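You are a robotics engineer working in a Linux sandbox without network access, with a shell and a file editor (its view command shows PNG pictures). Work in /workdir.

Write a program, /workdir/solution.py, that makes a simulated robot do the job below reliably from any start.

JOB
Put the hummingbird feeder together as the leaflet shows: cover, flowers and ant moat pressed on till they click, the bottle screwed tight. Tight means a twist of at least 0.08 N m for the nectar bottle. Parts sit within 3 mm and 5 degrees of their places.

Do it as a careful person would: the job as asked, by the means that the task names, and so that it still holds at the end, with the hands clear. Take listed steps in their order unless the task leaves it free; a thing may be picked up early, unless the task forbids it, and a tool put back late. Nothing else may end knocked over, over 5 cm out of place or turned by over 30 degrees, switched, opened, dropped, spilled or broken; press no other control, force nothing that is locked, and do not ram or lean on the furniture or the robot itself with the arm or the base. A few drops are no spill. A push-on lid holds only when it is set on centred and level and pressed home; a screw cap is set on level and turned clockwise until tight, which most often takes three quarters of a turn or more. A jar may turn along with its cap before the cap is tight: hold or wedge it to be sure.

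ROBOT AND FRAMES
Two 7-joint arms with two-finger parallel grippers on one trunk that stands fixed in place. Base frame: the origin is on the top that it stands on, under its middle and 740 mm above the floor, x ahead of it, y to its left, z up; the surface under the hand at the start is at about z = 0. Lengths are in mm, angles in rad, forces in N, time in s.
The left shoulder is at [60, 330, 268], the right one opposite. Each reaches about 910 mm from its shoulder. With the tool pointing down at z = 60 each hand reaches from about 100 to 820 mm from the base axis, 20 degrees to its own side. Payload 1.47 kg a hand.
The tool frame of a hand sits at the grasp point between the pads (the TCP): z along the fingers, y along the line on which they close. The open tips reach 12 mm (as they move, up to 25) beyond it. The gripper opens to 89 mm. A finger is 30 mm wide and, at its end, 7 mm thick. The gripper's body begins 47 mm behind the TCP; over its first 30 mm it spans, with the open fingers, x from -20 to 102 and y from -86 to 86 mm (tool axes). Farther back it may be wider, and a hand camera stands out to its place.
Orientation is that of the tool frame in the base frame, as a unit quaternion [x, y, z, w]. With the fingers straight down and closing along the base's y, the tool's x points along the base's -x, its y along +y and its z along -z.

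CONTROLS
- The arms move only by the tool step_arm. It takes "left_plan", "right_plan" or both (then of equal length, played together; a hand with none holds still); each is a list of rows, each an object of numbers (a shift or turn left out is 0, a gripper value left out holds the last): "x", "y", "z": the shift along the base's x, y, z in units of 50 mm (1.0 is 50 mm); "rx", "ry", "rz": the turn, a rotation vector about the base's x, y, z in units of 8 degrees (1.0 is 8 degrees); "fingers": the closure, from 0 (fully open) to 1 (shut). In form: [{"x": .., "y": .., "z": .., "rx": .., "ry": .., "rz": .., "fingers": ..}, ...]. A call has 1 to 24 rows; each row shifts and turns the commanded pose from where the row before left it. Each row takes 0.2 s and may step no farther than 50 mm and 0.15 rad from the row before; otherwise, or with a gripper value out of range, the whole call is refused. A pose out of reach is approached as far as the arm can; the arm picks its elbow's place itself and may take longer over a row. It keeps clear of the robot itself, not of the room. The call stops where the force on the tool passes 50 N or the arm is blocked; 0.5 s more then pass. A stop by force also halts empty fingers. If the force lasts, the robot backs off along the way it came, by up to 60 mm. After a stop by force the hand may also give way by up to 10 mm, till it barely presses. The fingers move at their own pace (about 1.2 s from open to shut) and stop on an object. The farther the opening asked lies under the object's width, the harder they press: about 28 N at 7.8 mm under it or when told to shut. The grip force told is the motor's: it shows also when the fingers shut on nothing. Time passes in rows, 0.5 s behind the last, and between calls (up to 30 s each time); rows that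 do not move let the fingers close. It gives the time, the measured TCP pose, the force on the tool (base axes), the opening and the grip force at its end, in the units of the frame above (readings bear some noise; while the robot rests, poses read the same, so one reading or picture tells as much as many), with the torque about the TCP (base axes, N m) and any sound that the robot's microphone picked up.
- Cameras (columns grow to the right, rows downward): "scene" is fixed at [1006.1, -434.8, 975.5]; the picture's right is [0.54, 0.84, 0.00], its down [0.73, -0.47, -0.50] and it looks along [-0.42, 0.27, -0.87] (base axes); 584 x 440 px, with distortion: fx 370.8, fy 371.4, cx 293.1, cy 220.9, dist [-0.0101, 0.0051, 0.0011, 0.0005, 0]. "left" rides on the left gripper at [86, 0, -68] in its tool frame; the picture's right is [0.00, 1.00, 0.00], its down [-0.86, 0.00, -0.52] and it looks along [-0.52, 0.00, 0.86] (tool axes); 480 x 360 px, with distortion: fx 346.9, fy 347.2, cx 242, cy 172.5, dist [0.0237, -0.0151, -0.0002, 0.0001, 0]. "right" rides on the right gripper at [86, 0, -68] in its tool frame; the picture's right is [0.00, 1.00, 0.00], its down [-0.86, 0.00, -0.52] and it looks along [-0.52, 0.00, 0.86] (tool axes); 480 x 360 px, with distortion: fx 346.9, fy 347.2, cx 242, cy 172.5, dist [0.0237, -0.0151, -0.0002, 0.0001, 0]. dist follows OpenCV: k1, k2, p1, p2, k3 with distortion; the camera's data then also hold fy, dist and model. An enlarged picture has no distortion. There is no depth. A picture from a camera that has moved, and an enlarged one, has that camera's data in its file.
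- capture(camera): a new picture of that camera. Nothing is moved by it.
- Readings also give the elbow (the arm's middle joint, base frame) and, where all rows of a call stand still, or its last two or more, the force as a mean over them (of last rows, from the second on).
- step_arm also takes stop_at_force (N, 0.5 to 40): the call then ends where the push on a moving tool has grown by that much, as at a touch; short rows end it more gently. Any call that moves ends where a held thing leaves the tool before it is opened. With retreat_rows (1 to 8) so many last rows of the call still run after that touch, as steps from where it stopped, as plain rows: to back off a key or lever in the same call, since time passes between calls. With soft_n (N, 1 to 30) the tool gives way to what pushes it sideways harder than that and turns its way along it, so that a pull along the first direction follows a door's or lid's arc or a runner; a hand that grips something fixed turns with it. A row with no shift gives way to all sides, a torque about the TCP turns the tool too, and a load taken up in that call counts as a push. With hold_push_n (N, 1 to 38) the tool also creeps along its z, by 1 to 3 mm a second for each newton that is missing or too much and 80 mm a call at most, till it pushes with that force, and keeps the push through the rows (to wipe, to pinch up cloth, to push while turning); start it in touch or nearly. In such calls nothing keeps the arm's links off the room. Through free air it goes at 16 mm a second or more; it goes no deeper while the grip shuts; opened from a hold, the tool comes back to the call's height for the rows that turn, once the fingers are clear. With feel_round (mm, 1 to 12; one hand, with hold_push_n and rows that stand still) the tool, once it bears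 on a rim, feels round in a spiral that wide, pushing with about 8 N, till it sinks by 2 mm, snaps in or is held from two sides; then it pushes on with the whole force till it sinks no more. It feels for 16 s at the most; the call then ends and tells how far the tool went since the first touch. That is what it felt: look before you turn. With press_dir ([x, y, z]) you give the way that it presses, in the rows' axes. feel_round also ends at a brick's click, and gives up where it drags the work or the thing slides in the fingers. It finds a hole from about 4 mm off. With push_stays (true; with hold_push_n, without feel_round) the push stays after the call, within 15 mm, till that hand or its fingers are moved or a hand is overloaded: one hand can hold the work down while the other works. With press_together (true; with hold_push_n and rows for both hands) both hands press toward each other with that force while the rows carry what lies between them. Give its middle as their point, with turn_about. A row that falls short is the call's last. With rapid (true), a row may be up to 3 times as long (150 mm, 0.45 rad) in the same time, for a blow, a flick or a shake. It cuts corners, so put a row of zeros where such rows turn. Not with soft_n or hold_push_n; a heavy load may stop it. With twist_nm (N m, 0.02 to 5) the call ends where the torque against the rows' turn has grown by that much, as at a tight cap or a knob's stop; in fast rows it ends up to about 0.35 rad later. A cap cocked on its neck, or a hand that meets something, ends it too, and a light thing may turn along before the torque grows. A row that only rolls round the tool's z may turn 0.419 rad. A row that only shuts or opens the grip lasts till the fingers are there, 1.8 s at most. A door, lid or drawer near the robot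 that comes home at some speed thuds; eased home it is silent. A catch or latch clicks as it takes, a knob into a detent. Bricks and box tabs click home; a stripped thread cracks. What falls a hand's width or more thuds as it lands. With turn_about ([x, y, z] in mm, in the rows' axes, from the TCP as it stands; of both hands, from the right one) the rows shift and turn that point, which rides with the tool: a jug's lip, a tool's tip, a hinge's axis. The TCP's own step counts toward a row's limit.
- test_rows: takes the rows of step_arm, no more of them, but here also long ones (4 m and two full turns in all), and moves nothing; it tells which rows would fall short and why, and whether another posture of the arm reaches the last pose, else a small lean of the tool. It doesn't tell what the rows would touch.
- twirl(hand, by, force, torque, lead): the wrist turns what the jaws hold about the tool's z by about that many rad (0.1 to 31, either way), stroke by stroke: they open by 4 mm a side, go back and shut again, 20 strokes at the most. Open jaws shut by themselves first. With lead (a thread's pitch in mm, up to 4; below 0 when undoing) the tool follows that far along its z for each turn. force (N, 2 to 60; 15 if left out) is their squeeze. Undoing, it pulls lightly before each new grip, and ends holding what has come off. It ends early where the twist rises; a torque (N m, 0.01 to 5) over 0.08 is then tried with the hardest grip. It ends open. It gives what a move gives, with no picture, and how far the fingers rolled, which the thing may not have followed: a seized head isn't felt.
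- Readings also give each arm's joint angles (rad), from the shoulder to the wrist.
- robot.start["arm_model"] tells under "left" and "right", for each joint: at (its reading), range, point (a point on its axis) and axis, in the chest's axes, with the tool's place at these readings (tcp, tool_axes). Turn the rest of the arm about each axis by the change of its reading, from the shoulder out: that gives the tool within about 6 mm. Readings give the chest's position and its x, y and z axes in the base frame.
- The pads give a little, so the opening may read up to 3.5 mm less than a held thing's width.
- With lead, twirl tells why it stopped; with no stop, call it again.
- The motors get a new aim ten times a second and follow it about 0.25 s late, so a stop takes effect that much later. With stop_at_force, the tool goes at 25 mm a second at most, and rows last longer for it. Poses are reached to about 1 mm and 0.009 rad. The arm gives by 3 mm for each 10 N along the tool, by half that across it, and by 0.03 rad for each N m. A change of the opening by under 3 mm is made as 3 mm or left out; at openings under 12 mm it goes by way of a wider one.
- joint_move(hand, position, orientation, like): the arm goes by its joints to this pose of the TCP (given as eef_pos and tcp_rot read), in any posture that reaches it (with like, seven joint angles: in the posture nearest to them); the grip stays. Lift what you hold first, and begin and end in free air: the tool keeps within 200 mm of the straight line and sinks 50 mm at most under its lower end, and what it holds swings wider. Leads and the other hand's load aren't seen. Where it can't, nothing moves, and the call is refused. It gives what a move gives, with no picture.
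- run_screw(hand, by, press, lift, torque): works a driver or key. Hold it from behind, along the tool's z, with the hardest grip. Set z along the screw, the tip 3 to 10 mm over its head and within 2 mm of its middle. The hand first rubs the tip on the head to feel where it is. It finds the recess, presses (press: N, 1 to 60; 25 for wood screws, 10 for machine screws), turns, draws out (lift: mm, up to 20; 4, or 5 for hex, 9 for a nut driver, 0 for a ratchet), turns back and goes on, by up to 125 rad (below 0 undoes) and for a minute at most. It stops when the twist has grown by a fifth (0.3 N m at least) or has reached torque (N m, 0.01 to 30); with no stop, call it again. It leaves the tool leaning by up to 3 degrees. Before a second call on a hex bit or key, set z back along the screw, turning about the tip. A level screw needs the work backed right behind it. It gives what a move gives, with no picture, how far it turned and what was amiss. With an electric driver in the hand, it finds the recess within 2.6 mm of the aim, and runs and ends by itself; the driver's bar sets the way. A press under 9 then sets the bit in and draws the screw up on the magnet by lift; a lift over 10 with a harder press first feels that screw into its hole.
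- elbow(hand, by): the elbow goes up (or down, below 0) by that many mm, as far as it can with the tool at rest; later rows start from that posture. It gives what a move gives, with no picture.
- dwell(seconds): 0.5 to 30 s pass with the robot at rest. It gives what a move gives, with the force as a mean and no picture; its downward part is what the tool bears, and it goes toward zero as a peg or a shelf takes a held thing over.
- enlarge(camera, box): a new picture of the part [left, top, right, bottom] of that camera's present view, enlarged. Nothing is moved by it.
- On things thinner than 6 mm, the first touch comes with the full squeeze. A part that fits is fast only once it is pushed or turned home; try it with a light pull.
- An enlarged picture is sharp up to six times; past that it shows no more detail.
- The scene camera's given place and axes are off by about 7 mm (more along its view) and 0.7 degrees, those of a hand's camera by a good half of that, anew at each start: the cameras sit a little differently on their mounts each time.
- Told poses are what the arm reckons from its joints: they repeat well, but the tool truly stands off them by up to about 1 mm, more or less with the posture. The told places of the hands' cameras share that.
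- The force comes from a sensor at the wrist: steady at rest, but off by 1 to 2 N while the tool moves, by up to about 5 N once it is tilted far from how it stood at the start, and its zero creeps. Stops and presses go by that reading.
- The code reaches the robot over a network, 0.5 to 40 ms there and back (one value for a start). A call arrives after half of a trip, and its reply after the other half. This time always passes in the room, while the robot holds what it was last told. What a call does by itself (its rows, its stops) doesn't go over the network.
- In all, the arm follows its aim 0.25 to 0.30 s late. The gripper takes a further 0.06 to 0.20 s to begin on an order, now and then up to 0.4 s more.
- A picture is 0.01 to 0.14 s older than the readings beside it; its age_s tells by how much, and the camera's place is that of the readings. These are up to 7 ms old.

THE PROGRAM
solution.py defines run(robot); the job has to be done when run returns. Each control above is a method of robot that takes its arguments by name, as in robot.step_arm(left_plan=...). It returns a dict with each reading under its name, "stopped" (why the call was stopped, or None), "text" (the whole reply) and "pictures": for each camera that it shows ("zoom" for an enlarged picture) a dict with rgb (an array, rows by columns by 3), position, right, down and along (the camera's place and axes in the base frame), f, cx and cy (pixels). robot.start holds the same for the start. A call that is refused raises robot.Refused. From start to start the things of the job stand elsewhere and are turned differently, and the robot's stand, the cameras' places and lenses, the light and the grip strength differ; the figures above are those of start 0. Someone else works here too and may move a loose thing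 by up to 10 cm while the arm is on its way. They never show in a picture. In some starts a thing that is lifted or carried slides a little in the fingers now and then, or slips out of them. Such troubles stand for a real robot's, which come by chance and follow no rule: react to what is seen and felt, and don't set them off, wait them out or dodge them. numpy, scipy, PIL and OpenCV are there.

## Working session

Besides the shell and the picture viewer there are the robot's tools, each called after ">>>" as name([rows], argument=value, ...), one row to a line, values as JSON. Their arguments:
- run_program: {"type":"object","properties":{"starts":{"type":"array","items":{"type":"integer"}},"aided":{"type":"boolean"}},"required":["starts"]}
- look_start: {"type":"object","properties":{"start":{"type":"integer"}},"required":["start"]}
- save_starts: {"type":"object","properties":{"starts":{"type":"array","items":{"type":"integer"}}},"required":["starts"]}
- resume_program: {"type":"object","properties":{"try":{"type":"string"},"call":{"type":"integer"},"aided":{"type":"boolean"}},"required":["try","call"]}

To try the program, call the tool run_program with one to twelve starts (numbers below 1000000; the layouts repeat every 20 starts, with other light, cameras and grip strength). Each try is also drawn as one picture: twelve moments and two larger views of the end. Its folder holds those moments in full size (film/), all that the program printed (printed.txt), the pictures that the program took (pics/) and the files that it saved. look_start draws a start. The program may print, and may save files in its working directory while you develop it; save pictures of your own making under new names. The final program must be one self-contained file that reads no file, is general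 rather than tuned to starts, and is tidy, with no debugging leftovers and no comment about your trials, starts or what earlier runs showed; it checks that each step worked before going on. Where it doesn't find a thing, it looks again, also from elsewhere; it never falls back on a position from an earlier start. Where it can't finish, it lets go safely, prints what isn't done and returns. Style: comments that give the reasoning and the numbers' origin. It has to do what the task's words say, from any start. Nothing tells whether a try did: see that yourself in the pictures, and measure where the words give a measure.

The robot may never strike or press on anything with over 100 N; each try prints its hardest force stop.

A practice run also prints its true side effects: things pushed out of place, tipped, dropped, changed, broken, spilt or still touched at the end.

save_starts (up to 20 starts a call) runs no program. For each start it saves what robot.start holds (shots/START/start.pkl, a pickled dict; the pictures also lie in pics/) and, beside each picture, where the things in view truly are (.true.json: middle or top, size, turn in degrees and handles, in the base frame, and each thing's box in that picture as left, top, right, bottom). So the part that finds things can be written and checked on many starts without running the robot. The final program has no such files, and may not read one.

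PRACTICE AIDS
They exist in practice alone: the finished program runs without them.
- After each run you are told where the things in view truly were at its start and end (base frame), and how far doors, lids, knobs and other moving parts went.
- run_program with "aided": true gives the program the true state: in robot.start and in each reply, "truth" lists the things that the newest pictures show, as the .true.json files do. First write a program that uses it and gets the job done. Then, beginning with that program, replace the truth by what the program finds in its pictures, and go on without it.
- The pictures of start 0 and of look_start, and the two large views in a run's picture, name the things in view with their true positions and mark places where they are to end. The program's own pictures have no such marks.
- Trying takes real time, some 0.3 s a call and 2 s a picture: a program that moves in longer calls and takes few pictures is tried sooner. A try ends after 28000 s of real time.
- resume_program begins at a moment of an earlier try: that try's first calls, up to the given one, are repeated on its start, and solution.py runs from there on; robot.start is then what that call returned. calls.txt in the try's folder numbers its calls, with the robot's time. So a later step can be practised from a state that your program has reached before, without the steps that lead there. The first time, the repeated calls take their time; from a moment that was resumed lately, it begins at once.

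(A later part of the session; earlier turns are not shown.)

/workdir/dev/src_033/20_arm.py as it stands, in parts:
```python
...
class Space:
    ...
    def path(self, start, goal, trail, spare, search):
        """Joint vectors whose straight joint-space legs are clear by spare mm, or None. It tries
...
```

View /workdir/runs/036_start100/film.png

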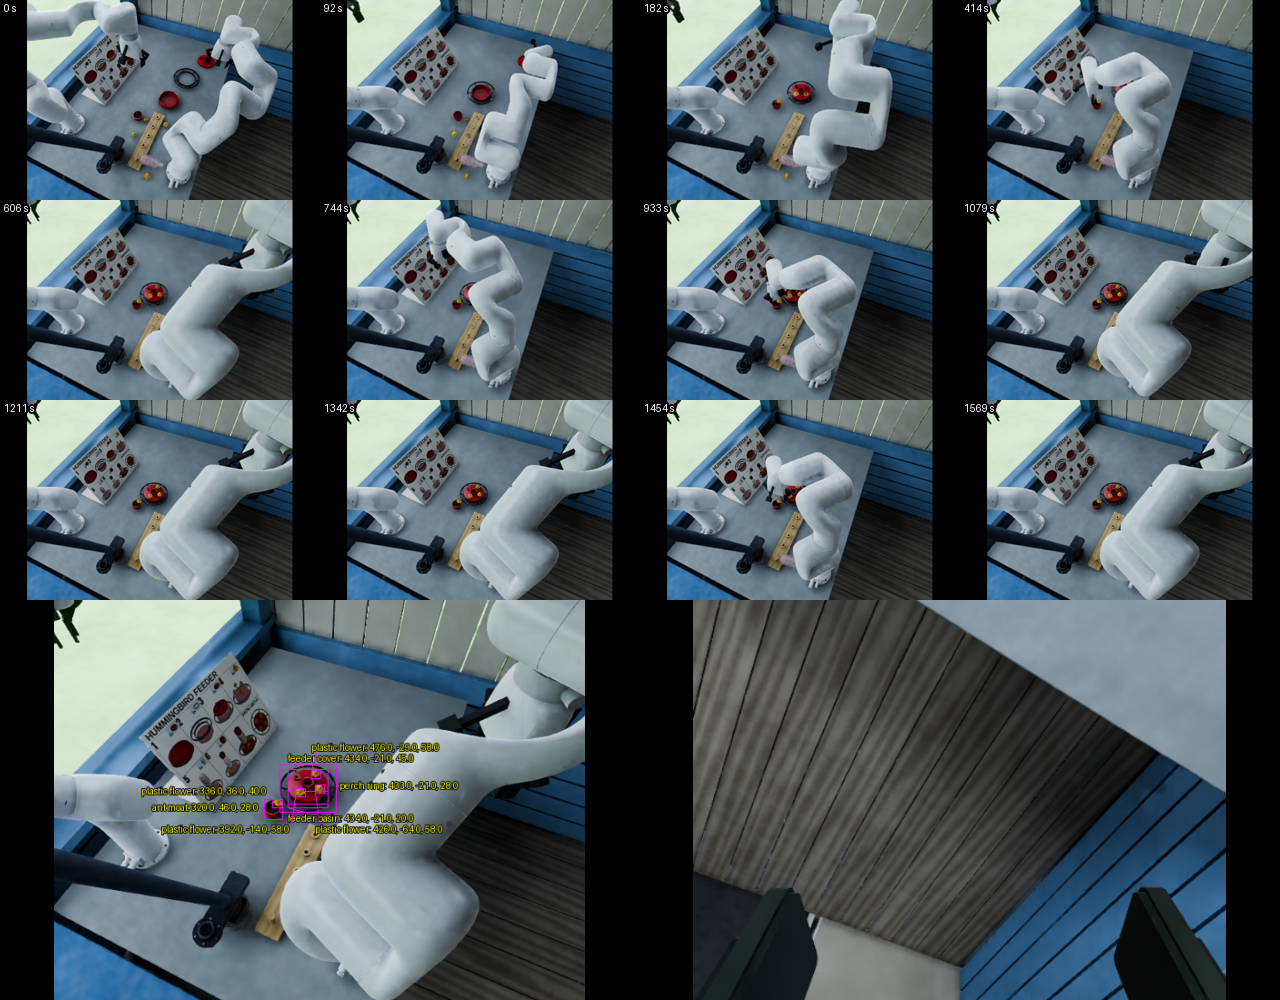

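```bash
cd /workdir; ls runs/036_start100; ls runs/036_start100/pics | wc -l; ls runs/036_start100/pics | head -20; cat src/50_table.py
```

```text
calls.txt
film
film.png
pics
printed.txt
solution.py
1112
000_left.json
000_left.png
000_right.json
000_right.png
000_scene.json
000_scene.png
003_scene.json
003_scene.png
005_zoom.json
005_zoom.png
006_zoom.json
006_zoom.png
007_left.json
007_left.png
009_left.json
009_left.png
012_left.json
012_left.png
014_left.json
014_left.png


# ---------------------------------------------------------------- keeping track of the parts

# Where each hand's camera surveys from, 540 mm up (x, y outward, heading in degrees): ahead, out
# to its own side, back at the robot's feet and across the middle.
SURVEY_STOPS = (400, 250, 12), (370, 250, 100), (590, 260, 180), (380, 400, -90)
NOT_SURVEYED = np.array([[0, 0, 5000, 290.0]])  # higher than the leaflet
# Places to choose from for setting a part down: those that both arms reach.
SPOTS = np.array([(x, y, 0.0) for x in range(100, 720, 15) for y in range(-450, 451, 15)])


class Part:
    """One thing on the table. Its pose is None while it is missing, and rough till a close view
    bears it out."""

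    def __init__(self, kind):
        self.kind, self.shape, self.name = kind, kind.shape, kind.name
        self.pose = self.view = None
        self.last_place = None  # where it was before it went missing
        self.missed_at = []  # where it was looked for in vain
        self.seen_from = []  # the directions of the close looks so far
        self.misses = []  # the hands and grips that were tried on it
        self.taken_from = []  # the tool's rotations in those tries
        self.laid_at = []  # where it was put down so far
        self.given_room_by = []  # the things that were moved out of its way
        self.leeway = 150  # whoever laid it down had this much room for a hand round it
        self.failures = 0  # how often in a row it was not got hold of
        self.tries = self.doubts = 0

    @property
    def place(self):
        return self.shape.middle(self.pose)

    def doubt(self, why):
        """A picture that doesn't bear the part out stops the work on it. But the light may be at
        fault, so each third time the fingers' touch has to do."""
        self.doubts += 1
        if self.doubts % 3:
            raise Failed(f'the {self.name} {why}')


class Table:
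    """Where the parts are, loose or mounted in the feeder, and how they are found again."""

    def __init__(self, rig):
        self.rig, self.leaflet = rig, None
        names = ('basin', 'ring', 'cover', 'bottle', 'moat', 'board') + ('flower',) * 4
        self.parts = [Part(KINDS[name]) for name in names]
        self.basin, self.ring, self.cover, self.bottle, self.moat, self.board = self.parts[:6]
        self.flowers = self.parts[6:]
        self.frame = np.zeros(3), np.eye(3)  # the feeder's foot, with x toward a port of the cover
        self.mounted = {}  # for each part in the feeder, where its foot is in that frame
        # The table's edge is not measured; between places where something stands, there is table.
        self.standing_room = [(0, 0)] + [SHOULDER[hand][:2] for hand in HANDS]

    @property
    def anchor(self):
        """The mounted part that shows best where the feeder is."""
        return [part for part in (self.basin, self.ring, self.cover) if part in self.mounted][-1]

    def note(self, part, pose, view=None):
        """Records a pose, with the view that bears it out. Without one it gets 5 mm more room."""
        if part in self.mounted:
            return self.note_mounted(part, pose, view)
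        part.pose, part.view = pose, view
        if pose is None:
            self.rig.obstacles.pop(part, None)
        else:
            self.rig.obstacles[part] = part.shape.columns(pose) + (view is None) * vec(0, 0, 5, 5)
        if view is not None:
            self.rig.free.append((*part.place[:2], part.leeway))

    def note_mounted(self, part, pose, view):
        """The feeder counts as standing where it was, till a close view shows it elsewhere."""
        if view is None:
            part.pose = pose or compose(self.frame, (self.mounted[part], np.eye(3)))
        elif part is self.cover:
            self.set_frame(pose[0], turn(azimuth(pose[1][:, 0]) * Z))
        else:
            self.set_frame(pose[0], self.frame[1])

    def set_frame(self, place, rotation):
        self.frame = place * (1, 1, 0), rotation
        for part, seat in self.mounted.items():
            self.mount(part, seat)

    def mount(self, part, seat):
        self.mounted[part] = seat
        part.pose = compose(self.frame, (seat, np.eye(3)))
        self.rig.obstacles[part] = part.shape.columns(part.pose)

    def unmount(self, part):
        del self.mounted[part]
        self.note(part, part.pose)

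    def seats(self, part):
        """Where a part can go, in the feeder's frame: on the axis, or in a port that is free."""
        if part not in self.flowers:
            return [part.kind.seat * Z]
        return [port + part.kind.seat * Z for port in PORTS
                if all(length((seat - port)[:2]) > 1 for seat in self.mounted.values())]

    def place_of(self, seat):
        return self.frame[0] + self.frame[1] @ seat

    def floors(self, part):
        """A function that gives the heights on which the part can lie at a place, likeliest first: on the
        board, the cover, its own seat, the table or the ring's spokes. Within 10 mm of an edge both
        sides count."""
        def heights(place):
            if part in self.mounted:
                return [self.mounted[part][2]]
            raised = []  # heights, each with how far inside its edge the place is
            if self.board.pose is not None and part is not self.board:
                local = (place - self.board.pose[0]) @ self.board.pose[1]
                raised.append((12.0, (vec(172.5, 35) - np.abs(local[:2])).min()))
            off_axis = length((place - self.frame[0])[:2])
            if self.cover in self.mounted:
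                raised.append((43.0, 63 - off_axis))
            for seat in self.seats(part) if self.mounted else ():
                apart = length((place - self.place_of(seat))[:2])
                raised.append((seat[2] + part.kind.loose, -apart / 2))
            on_spokes = self.ring in self.mounted and part in self.flowers and 53 < off_axis < 100
            return (sorted((height for height, inside in raised if inside > -10), reverse=True)
                    + [0.0] * all(inside < 10 for _, inside in raised) + [33.0] * on_spokes)
        return heights

    def spot_costs(self, places, part, room, ignored=()):
        """How bad places are for setting a part down with room mm round its middle. Both hands
        should get there with the fingers down (290 to 600 mm from their shoulders), and turn all round
        with their cameras without meeting what is tall. Each shortfall has its mm per unit of cost."""
        columns = self.rig.columns([part, *ignored])
        beside = np.linalg.norm(places[:, None, :2] - columns[:, :2], axis=-1) - columns[:, 2]
        known = np.array(self.standing_room, float)
        shortfalls = (
            (room - beside.min(1, initial=room), 12),  # the fingers' room
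            (part.shape.size / 2 + 10 - beside.min(1, initial=room), 1),  # the part's own
            (175 - beside[:, columns[:, 3] > 100].min(1, initial=175), 15),
            (240 - np.linalg.norm(places, axis=1), 15),  # the mast
            (50 + outside_by(known[outline_of(known)], places[:, :2]), 20),  # the table's edge
            *((np.abs(from_shoulder(hand, places) - 445) - 155, 25) for hand in HANDS))
        return sum(np.maximum(short, 0) / per_unit for short, per_unit in shortfalls)

    def neighbours(self, part, within):
        """The other parts that lie within some mm of a part's middle, the nearest first."""
        gaps = {each: (np.linalg.norm(columns[:, :2] - part.place[:2], axis=1) - columns[:, 2]).min()
                for each, columns in self.rig.obstacles.items() if each in self.parts and each is not part}
        return sorted((each for each in gaps if gaps[each] < within), key=gaps.get)

    def free_spot(self, part, near, room):
        """The best place a little way from a given one, and its cost. One that has not helped the
        part before is the worse for it."""
        away = np.linalg.norm((SPOTS - near)[:, :2], axis=1)
        costs = self.spot_costs(SPOTS, part, room) + np.abs(away - 70) / 1000
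        for place in part.laid_at:
            costs += 2 * (np.linalg.norm((SPOTS - place)[:, :2], axis=1) < 60)
        return SPOTS[costs.argmin()], costs.min()

    def survey(self):
        """Looks over all that the arms can reach, in stereo pairs that also show what is tall. The
        last view is the scene camera's, which helps where a hand's camera is overexposed."""
        rig, pairs = self.rig, []
        rig.obstacles.setdefault('tall', NOT_SURVEYED)
        for hand in sorted(HANDS, key=lambda each: each in rig.parked):
            rig.use(hand)
            scene = rig.capture('scene')  # the second time round both arms are out of its way
            stops = [(vec(x, y * outward(hand), 540), np.radians(way * outward(hand)))
                     for x, y, way in SURVEY_STOPS]
            while stops:  # each pair looks 52 degrees down, from two places 60 mm apart
                poses = [camera_pose(at, heading(way + aside) * 0.62 - Z * 0.79)
                         for at, way in stops for aside in (0, 0.25, -0.25)]
                ways = [[shifted(pose, side * 30 * pose[1][:, 1]) for side in sides]
                        for pose in poses for sides in ((1, -1), (-1, 1))]
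                try:
                    choice = rig.reach(hand, ways, np.tile([0, 0, 0.6, 0.6, 0.6, 0.6], len(stops)))
                except NoWay:
                    break  # the other stops overlap these
                rig.calibrate(hand)
                first = rig.capture(hand)
                rig.line(hand, ways[choice][1])
                pairs.append((first, rig.capture(hand)))
                del stops[choice // 6]
        if not pairs:
            raise Failed('no camera gets a view of the table')
        if not self.mounted:
            self.leaflet, rig.obstacles['tall'] = tall_things(pairs)
            if self.leaflet is not None:
                self.standing_room += [corner[:2] for corner in self.leaflet[:2]]
        return [view for pair in pairs for view in pair] + [scene]

    def take_stock(self):
        """Finds all things roughly, and the board finely, as flowers lie on it and right beside it."""
        views = self.survey()
        self.spot(views, [part for part in self.parts if part.pose is None])
        if self.board.pose is not None:
            sockets = self.board.place + SOCKETS @ self.board.pose[1].T
            views.sort(key=lambda view: -view.shows(sockets).sum() * view.pixels_per_mm(sockets[1]))
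            any(self.refine_board(view) for view in views[:4])

    def refine_board(self, view):
        """Its long edges fit as well end for end or slid along, so those are tried too. The fit wins
        that has the most points borne out, less those that are not."""
        (at, rotation), found = self.board.pose, []
        for end, slide in product((0, np.pi), [0] + both_ways(10, 20, 32)):
            pose, share = fit(BOARD, (at + slide * rotation[:, 0], rotation @ turn(end * Z)), [view],
                              (10, 10, 0.2, 0.002, 0.002, 0.05), (12, 8, 5, 3, 2))
            shown = view.shows(outline_points(BOARD, pose, view)).sum()
            found.append((pose, shown * (share - 0.3 - 0.01 * end - length(pose[0] - at) / 1000), share))
        pose, _, share = best_of(found)
        return self.accept(self.board, pose, share, view)

    def spot(self, views, parts, bounds=REACHED):
        """Gives each missing part the best place in the views that nothing else explains. A third of
        its pattern's full score is worth a close look."""
        alike = {part.shape.colour for part in parts if part not in self.mounted}
        for view in views:
            for each in self.mounted:
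                if each.shape.colour in alike:
                    view.hide(each.shape, each.pose, 6)
        top = TopView(views, self.leaflet, *bounds)
        if self.mounted:
            top.vouch_for(self.frame[0], 100)
        places = {kind: top.places(kind.pattern, kind.half) for kind in {each.kind for each in parts}}
        for part in parts:
            def merit(found):
                score, place, _ = found
                for each in self.parts:
                    if (each.pose is not None and each not in self.mounted
                            and each.shape.colour == part.shape.colour
                            and length((each.place - place)[:2]) < each.shape.size / 2):
                        score -= 1 if each.kind is part.kind or each.view is not None else 0.3
                return score - self.is_mounted_at(part, place, 45)

            def rank(found):
                return merit(found) - 0.25 * sum(length((at - found[1])[:2]) < 30 for at in part.missed_at)

            likely = [found for found in places[part.kind] if merit(found) > 0.33]
            best = max(likely, key=rank, default=None)
            if best is not None:
                self.guess(part, best[1], turn(best[2] * Z) @ part.kind.rests[0][0])
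                self.standing_room.append(best[1][:2])

    def is_mounted_at(self, part, place, within):
        """Whether another part of its kind sits in the feeder there. To pull at that one would lift
        the whole feeder."""
        return any(length((self.place_of(seat) - place)[:2]) < within
                   for each, seat in self.mounted.items() if each.kind is part.kind and each is not part)

    def guess(self, part, place, rotation):
        self.note(part, part.shape.standing(rotation, place, self.floors(part)(place)[0]))

    def look_at(self, place, distance, spread, shunned=()):
        """Aims an empty hand's camera at a place. Returns the hand, if one gets a view of it, and
        the side that it looks from."""
        for hand in self.rig.free_hands(place):
            self.rig.use(hand)
            for farther in (1, 1.5, 2.2):
                try:
                    return hand, self.rig.aim(hand, place, distance * farther, spread, shunned)
                except NoWay:
                    continue
        return None, None

    def searches(self, part):
        """Views in which to seek a missing part, each with the corners of what they show well: twice
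        from higher up over its last place, then of the whole table for a few guesses, and last the
        scene camera's alone."""
        sides = []
        for _ in range(0 if part.last_place is None else 2):
            hand, side = self.look_at(part.last_place, 400, 100, sides)
            if hand:
                sides.append(side)
                yield [self.rig.capture(hand)], (part.last_place[:2] - 330, part.last_place[:2] + 330)
        views = self.survey()
        yield from [(views, REACHED)] * 3 + [(views[-1:], REACHED)] * 2

    def locate(self, part):
        """Looks closely at a part, and seeks it if it isn't where it was."""
        if part.pose is not None:
            part.last_place = part.place * (1, 1, 0)
            if self.study(part):
                return
        if part in self.flowers and any(each in self.mounted for each in self.flowers):
            self.locate_feeder()  # to tell it from those in the feeder, which may have shifted
        for views, bounds in self.searches(part):
            self.spot(views, [part], bounds)
            if part.pose is not None and self.study(part):
                return
        raise Missing(f'the {part.name} is nowhere to be seen')

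    def locate_feeder(self):
        self.locate(self.ring if self.ring in self.mounted else self.basin)

    def study(self, part):
        """Takes a close look at a part, and at what lies so near that the fingers must mind it. At this
        distance the part fits the picture and the fingers stay over it."""
        size = part.shape.size
        hand, side = self.look_at(part.place, 165 + 0.55 * size, size / 2, part.seen_from[-2:])
        part.seen_from += [side] * bool(hand)
        if not hand or not self.identify(part, hand):
            part.missed_at.append(part.place)
            self.note(part, None)
            return False
        for each in self.neighbours(part, size / 2 + 30):
            if each is self.board or (each.view is None and each not in self.mounted):
                self.identify(each, hand)
        # In the feeder the cover's outline merges with the basin's, so the ring has to lead to it.
        if part is self.ring and self.cover in self.mounted:
            self.follow(self.cover, hand, (3, 2, 1.2))
        return True

    def close_up(self, part, hand, margin):
        """A picture of a part without what stands before it, is mounted over it or looks like it."""
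        view = self.rig.close_up(hand, part.place, part.shape.size + margin)
        order = list(self.mounted)
        rank = order.index(part) if part in order else len(order)
        for each in self.parts:
            if each is part or each.pose is None or (each.view is None and each not in order):
                continue
            if each.kind is part.kind or each in order[rank:]:
                view.hide(each.shape, each.pose)
            elif part not in order or each not in order:
                view.hide(each.shape, each.pose, before=part.place)
        return view

    def identify(self, part, hand):
        """Finds a part anew, at or near its place, in a picture from where the hand is."""
        view = self.close_up(part, hand, 60)
        if part is self.board:
            return self.refine_board(view)
        pose, share = recognise(part.kind, view, part.place, self.floors(part))
        return self.accept(part, spokes_turned(pose, view) if part is self.ring else pose, share, view)

    def confirm(self, part, hand):
        """Sees that a loose part is still as it was, if enough of it shows from where the hand is."""
        view = self.close_up(part, hand, 50)
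        return shown_share(part.shape, part.pose, view) < 0.35 or self.accept(
            part, *measure(part.shape, part.pose, view, self.floors(part)), view)

    def follow(self, part, hand, reaches, held=None):
        """Measures a mounted part anew, looking past the part that the hand holds."""
        view = self.close_up(part, hand, 20)
        if held is not None:
            view.hide(held.part.shape, compose(view.tool, held.pose))
        level = 6, 6, 0.3, 0.003, 0.003  # the feeder may have slid or turned, but not tipped
        pose, share = fit(part.shape, part.pose, [view], (*level, 0.15), reaches)
        if part is self.cover:
            rotation = ports_turned(pose, self.frame[1], view, self.seats(self.flowers[0]))
            pose, share = fit(COVER, (pose[0], rotation), [view], (*level, 0.001), (2, 1.2))
        return self.accept(part, pose, share, view)

    def track(self, hand, held=None):
        """Measures where the feeder is now. For the moat the bottle tells it better still, as that
        is half as far from the camera."""
        found = self.follow(self.anchor, hand, (12, 8, 5, 3, 2, 1.2), held)
        if found and (self.moat in self.mounted or held and held.part is self.moat):
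            self.follow(self.bottle, hand, (5, 3, 2, 1.2), held)
        return found

    def accept(self, part, pose, share, view):
        """Records a fit if enough of its contour is borne out, and says so."""
        good = share > part.kind.enough and not self.is_mounted_at(part, part.shape.middle(pose), 22)
        if good:
            self.note(part, pose, view)
        return good
```

```bash
cd /workdir && export PYTHONPATH=dev:$PYTHONPATH && awk '$2>85 && $2<215' runs/036_start100/calls.txt | awk '{printf "%s:%s:%s ", $1,$2,substr($4,1,7)}'; echo; python3 - <<'E'
import cv2,glob,os,numpy as np
calls={int(l.split()[0]):float(l.split()[1]) for l in open('runs/036_start100/calls.txt') if l.split()[0].isdigit()}
fs=[f for f in sorted(glob.glob('runs/036_start100/pics/*.png'),key=lambda f:int(os.path.basename(f).split('_')[0])) if 60<calls.get(int(os.path.basename(f).split('_')[0]),0)<260]
print(len(fs))
ims=[]
for f in fs[:48]:
    im=cv2.resize(cv2.imread(f),(240,180),interpolation=cv2.INTER_AREA); n=int(os.path.basename(f).split('_')[0])
    cv2.putText(im,f'{n} {calls[n]:.0f}s',(3,14),0,0.5,(0,255,0),1); ims.append(im)
while len(ims)%8: ims.append(ims[0]*0)
cv2.imwrite('v/m.png',np.vstack([np.hstack(ims[i:i+8]) for i in range(0,len(ims),8)]))
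E
```

```text
79:86.3:joint_m 80:86.3:enlarge 81:88.5:step_ar 82:91.0:joint_m 83:91.0:enlarge 84:92.0:step_ar 85:94.4:step_ar 86:96.4:step_ar 87:97.6:step_ar 88:97.6:enlarge 89:100.0:joint_m 90:100.8:joint_m 91:100.9:enlarge 92:100.9:enlarge 93:102.0:dwell 94:103.1:step_ar 95:104.0:step_ar 96:105.4:step_ar 97:106.2:step_ar 98:107.0:step_ar 99:107.8:step_ar 100:108.5:step_ar 101:109.3:step_ar 102:110.1:step_ar 103:111.3:step_ar 104:112.3:step_ar 105:113.9:joint_m 106:113.9:enlarge 107:114.8:enlarge 108:116.5:step_ar 109:119.2:joint_m 110:119.2:enlarge 111:120.1:step_ar 112:122.5:step_ar 113:123.9:step_ar 114:125.0:step_ar 115:125.0:enlarge 116:127.1:joint_m 117:127.2:enlarge 118:127.4:enlarge 119:128.5:dwell 120:129.6:step_ar 121:130.5:step_ar 122:132.0:step_ar 123:132.8:step_ar 124:133.6:step_ar 125:134.4:step_ar 126:135.6:step_ar 127:136.6:step_ar 128:138.8:joint_m 129:138.8:enlarge 130:139.7:enlarge 131:141.8:step_ar 132:144.1:joint_m 133:145.1:joint_m 134:145.1:enlarge 135:146.0:step_ar 136:148.4:step_ar 137:149.8:step_ar 138:150.9:step_ar 139:150.9:enlarge 140:152.9:joint_m 141:153.9:joint_m 142:153.9:enlarge 143:154.0:enlarge 144:155.1:dwell 145:156.2:step_ar 146:157.1:step_ar 147:158.5:step_ar 148:159.3:step_ar 149:160.1:step_ar 150:160.9:step_ar 151:162.1:step_ar 152:163.1:step_ar 153:164.6:joint_m 154:164.7:enlarge 155:165.4:enlarge 156:165.6:enlarge 157:168.4:step_ar 158:169.6:joint_m 159:169.7:enlarge 160:170.6:step_ar 161:173.0:step_ar 162:174.4:step_ar 163:175.4:step_ar 164:175.4:enlarge 165:177.4:joint_m 166:178.4:step_ar 167:179.6:step_ar 168:180.6:step_ar 169:182.3:joint_m 170:184.7:joint_m 171:190.3:joint_m 172:192.3:joint_m 173:192.3:enlarge 174:193.2:enlarge 175:196.0:step_ar 176:198.3:joint_m 177:199.4:joint_m 178:200.4:joint_m 179:201.7:joint_m 180:201.7:enlarge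 181:202.6:step_ar 182:205.0:step_ar 183:206.4:step_ar 184:207.5:step_ar 185:207.5:enlarge 
35
```

View /workdir/v/m.png

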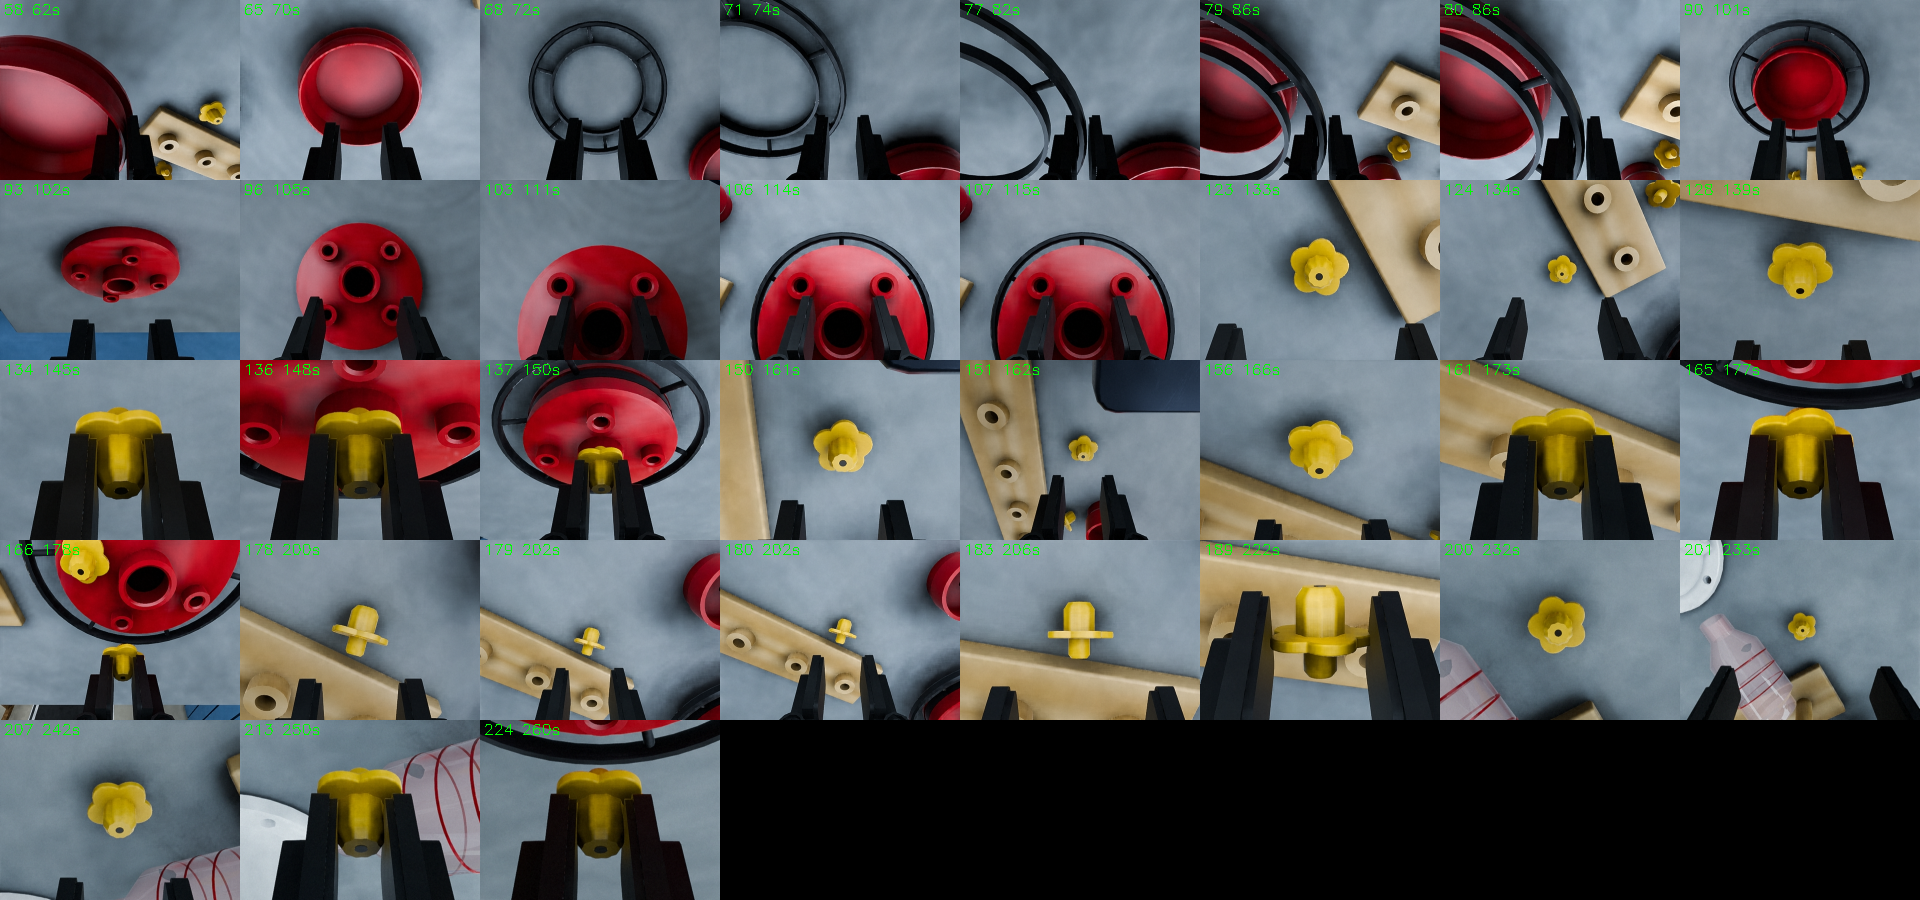

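```bash
cd /workdir && export PYTHONPATH=dev:$PYTHONPATH && python3 - <<'E'
import cv2,glob,os,numpy as np
fs=sorted(glob.glob('runs/036_start100/pics/*.png'),key=lambda f:int(os.path.basename(f).split('_')[0]))
fs=[f for f in fs if int(os.path.basename(f).split('_')[0])>224]
ims=[]
for f in fs[:30]:
    im=cv2.resize(cv2.imread(f),(280,210),interpolation=cv2.INTER_AREA); n=int(os.path.basename(f).split('_')[0])
    cv2.putText(im,f'{n}',(3,14),0,0.5,(0,255,0),1); ims.append(im)
cv2.imwrite('v/m.png',np.vstack([np.hstack(ims[i:i+6]) for i in range(0,len(ims),6)]))
E
cat src/34_fit.py; sed -n 1,400p src/36_find.py | grep -n "^def \|^class \|    def "
```

```text
# ---------------------------------------------------------------- fitting shapes to pictures

def edge_normals(corners):
    along = unit(np.roll(corners, -1, 0) - corners)
    return along[:, ::-1] * (1, -1)


def outside_by(corners, pixels):
    """How many pixels each point lies outside a convex outline; below zero inside."""
    normals = edge_normals(corners)
    return (pixels @ normals.T - (corners * normals).sum(1)).max(1)


def contour(shape, pose, view, spacing):
    """Points on the lines that the shape shows from this camera, about spacing pixels apart.

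    Returns their places in the shape's frame, the lines' normals in the picture (pointing off the
    shape's colour), and each one's kind: 0 outline, 1 hole, 2 stripe."""
    camera = (view.at - pose[0]) @ pose[1]

    def traced(points, step):
        """A convex piece's outline: its corners, and samples in space, in the picture and as normals."""
        places = pose[0] + points @ pose[1].T
        depths = view.depth(places)[:, None]
        ahead = depths[:, 0] >= min(30, depths.max())
        # Divided by its depth, a point moves evenly along a line in the picture.
        ends = np.c_[np.c_[points, np.ones(len(points))] / np.maximum(depths, 5), view.project(places)][ahead]
        hull = outline_of(ends[:, 4:])
        corners, ends = ends[hull, 4:], ends[np.r_[hull, hull[0]]]
        run = np.r_[0, np.cumsum(np.linalg.norm(np.diff(ends[:, 4:], axis=0), axis=1) + 1e-6)]
        stops = np.interp(np.arange(step / 2, run[-1] + step / 2, step), run, np.arange(len(run)))
        side = np.minimum(stops.astype(int), len(hull) - 1)
        samples = ends[side] + (ends[side + 1] - ends[side]) * (stops - side)[:, None]
        return corners, samples[:, :3] / samples[:, 3:4], samples[:, 4:], edge_normals(corners)[side]

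    found = []

    def keep(trace, wanted, sign, kind):
        found.append(np.c_[trace[1], sign * trace[3], np.full(len(trace[1]), kind)][wanted])

    def clear_of(trace, others):
        clear = [outside_by(other[0], trace[2]) > 0.5 for other in others if len(other[0]) > 2]
        return np.all(clear + [np.ones(len(trace[2]), bool)], 0)

    pieces = [traced(piece, spacing) for piece in shape.pieces]
    for trace in pieces:
        keep(trace, clear_of(trace, [other for other in pieces if other is not trace]), 1, 0)
    for points, hiders in shape.holes:
        if unit(camera - points[0])[2] > 0.2:  # seen flatter, a hole is a mere line
            trace = traced(points, spacing / 3)
            keep(trace, clear_of(trace, [pieces[i] for i in hiders]), -1, 1)
    rims = [traced(rim, spacing) for rim in shape.window]
    for trace, other_rim in zip(rims, rims[::-1]):
        keep(trace, ~clear_of(trace, [other_rim]), -1, 0)
    for points in shape.stripes:
        trace = traced(points, spacing)
        keep(trace, (unit(trace[1] * (1, 1, 0)) * unit(camera - trace[1])).sum(1) > 0.25, 1, 2)
    found = np.vstack(found)
    return found[:, :3], found[:, 3:5], found[:, 5]


def matches(shape, pose, view, reach, colour):
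    """Looks up to reach mm to both sides of the shape's contour for the picture's own lines.

    Returns the contour points that the picture can show, for each the normal of the plane through
    the camera and the line that was found, and how clear that line is, from 0 to 1."""
    scale = view.pixels_per_mm(pose[0] + pose[1] @ shape.centre)
    local, normals, kinds = contour(shape, pose, view, np.clip(shape.size * scale / 45, 2, 8))
    points = pose[0] + local @ pose[1].T
    shown = view.shows(points)
    if shown.sum() < 8:
        return np.zeros((0, 3)), np.zeros((0, 3)), np.zeros(0)
    local, normals, kinds, pixels = local[shown], normals[shown], kinds[shown], view.project(points[shown])
    half = int(max(reach * scale, 2)) + 1
    steps = np.arange(-half - 4, half + 5)
    across = pixels[:, None] + steps[:, None] * normals[:, None]
    logs, tint = view.sample(view.logs, across), view.sample(colour, across)
    middle = np.arange(4, len(steps) - 4)
    # An edge is a change of colour; it counts fully where the part's own colour ends there. That is
    # judged 3 px to each side, outside the blur. A crisp edge is well over each tanh's divisor.
    linear = np.exp(logs / 2)
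    change = np.linalg.norm(linear[:, middle + 1] - linear[:, middle - 1], axis=-1)
    fall = logs[:, middle - 3] - logs[:, middle + 3]
    if shape.colour == 'dark':
        ending = np.clip(-2 * fall.min(-1), 0, 1)  # a ratio, which also holds in deep shade
    else:
        into_hole = (kinds[:, None] == 1) * fall.max(-1)
        ending = np.maximum(tint[:, middle - 3] - tint[:, middle + 3], into_hole).clip(0, 1)
    clear = np.tanh(change / 0.8) * (0.15 + 0.85 * np.tanh(ending / 0.4))
    # A stripe is a narrow dip in the green.
    green = logs[..., 1]
    dip = np.maximum(np.minimum(green[:, middle - 4], green[:, middle + 4]) - green[:, middle], 0)
    change = np.where(kinds[:, None] == 2, dip, change)
    clear = np.where(kinds[:, None] == 2, np.tanh(dip / 0.2), clear)
    padded = np.pad(change, ((0, 0), (1, 1)), constant_values=np.inf)
    peaks = (change >= padded[:, :-2]) & (change >= padded[:, 2:])
    nearness = np.exp(-0.5 * (steps[middle] / half) ** 2)
    best = np.argmax(peaks * clear * nearness, 1).clip(1, len(middle) - 2)
    each = np.arange(len(best))
    # A parabola through the peak places the line to a fraction of a pixel.
    before, top, after = (change[each, best + i] for i in (-1, 0, 1))
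    fraction = np.clip((after - before) / (2 * (2 * top - before - after) + 1e-6), -1, 1)
    hits = pixels + (steps[middle][best] + fraction)[:, None] * normals
    planes = unit(np.cross(view.rays(hits), view.rays(hits + normals[:, ::-1] * (1, -1))))
    return local, planes, (peaks * clear)[each, best]


def fit(shape, pose, views, slack, reaches=(8, 5, 3, 2, 1.2), frame=np.eye(3)):
    """Moves a shape from a first guess till its contour lies on the lines in the views.

    slack: how far the guess may be off, as three shifts and three turns in the axes of frame.
    reaches: how far to look for lines in each round; within a round, far misses lose their weight.
    Returns the pose and the share of the contour that the worst of the views bears out."""
    colours = [view.colour(shape.colour) for view in views]
    (start, first_rotation), rotation = pose, pose[1]
    centre = first = start + rotation @ shape.centre
    hold = np.kron(np.eye(2), frame.T) / np.array(slack, float)[:, None]
    for reach in reaches:
        found = [matches(shape, (centre - rotation @ shape.centre, rotation), view, reach, colour)
                 for view, colour in zip(views, colours)]
        local, planes, clear = (np.concatenate(column) for column in zip(*found))
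        which = np.repeat(np.arange(len(views)), [len(each[0]) for each in found])
        cameras = np.array([view.at for view in views])[which]
        pixel = np.array([1 / view.pixels_per_mm(centre) for view in views])[which]
        for narrowing in (0.6, 0.3, 0.2, 0.2):
            arms = (local - shape.centre) @ rotation.T
            misses = (planes * (centre + arms - cameras)).sum(1)
            spread = np.maximum(reach * narrowing, 0.7 * pixel)
            # Neighbouring points share their errors, so together they weigh as about 30 would.
            weights = clear / (1 + (misses / spread) ** 2) ** 2 / spread ** 2
            weights *= 30 * len(views) / max(len(local), 30)
            slopes = np.c_[planes, np.cross(arms, planes)]
            moved = hold @ np.r_[centre - first, turn_between(first_rotation, rotation)]
            step = np.linalg.solve(slopes.T * weights @ slopes + hold.T @ hold,
                                   -slopes.T @ (weights * misses) - hold.T @ moved)
            centre, rotation = centre + step[:3], turn(step[3:]) @ rotation
    # A line bears a point out if it lies within a pixel and what the shape itself may be off by.
    borne = np.minimum(clear / 0.5, 1) * (np.abs(misses) < 0.35 + shape.size / 300 + pixel)
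    share = min(borne[which == i].sum() / max((which == i).sum(), 25) for i in range(len(views)))
    return (centre - rotation @ shape.centre, rotation), float(share)
9:def stereo_points(first, second):
30:def leaflet_corners(points):
57:def leaflet_columns(corners):
67:def cell_columns(points):
77:def tall_things(pairs):
93:def dark_lines(dark):
98:class TopView:
103:    def __init__(self, views, leaflet, low, high, height=18.0):
120:    def blend(self, colour):
134:    def vouch_for(self, place, radius):
139:    def band(self, image, inner, outer, least_seen, half=0.0, angle=0.0):
151:    def places(self, bands, half=0.0):
169:def silhouette_guesses(shape, rests, view, near, within):
196:def tilt_of(pose):
200:def lying(pose):
205:def measure(shape, guess, view, floors):
227:def measure_held(shape, guess, view):
230:    def fitted(start, slack, reaches):
244:    def likelihood(found):
251:def outline_points(shape, pose, view):
255:def shown_share(shape, pose, view):
259:def recognise(kind, view, near, floors):
268:    def judged(guess):
280:def spokes_turned(pose, view):
289:def ports_turned(pose, before, view, free_ports):
```

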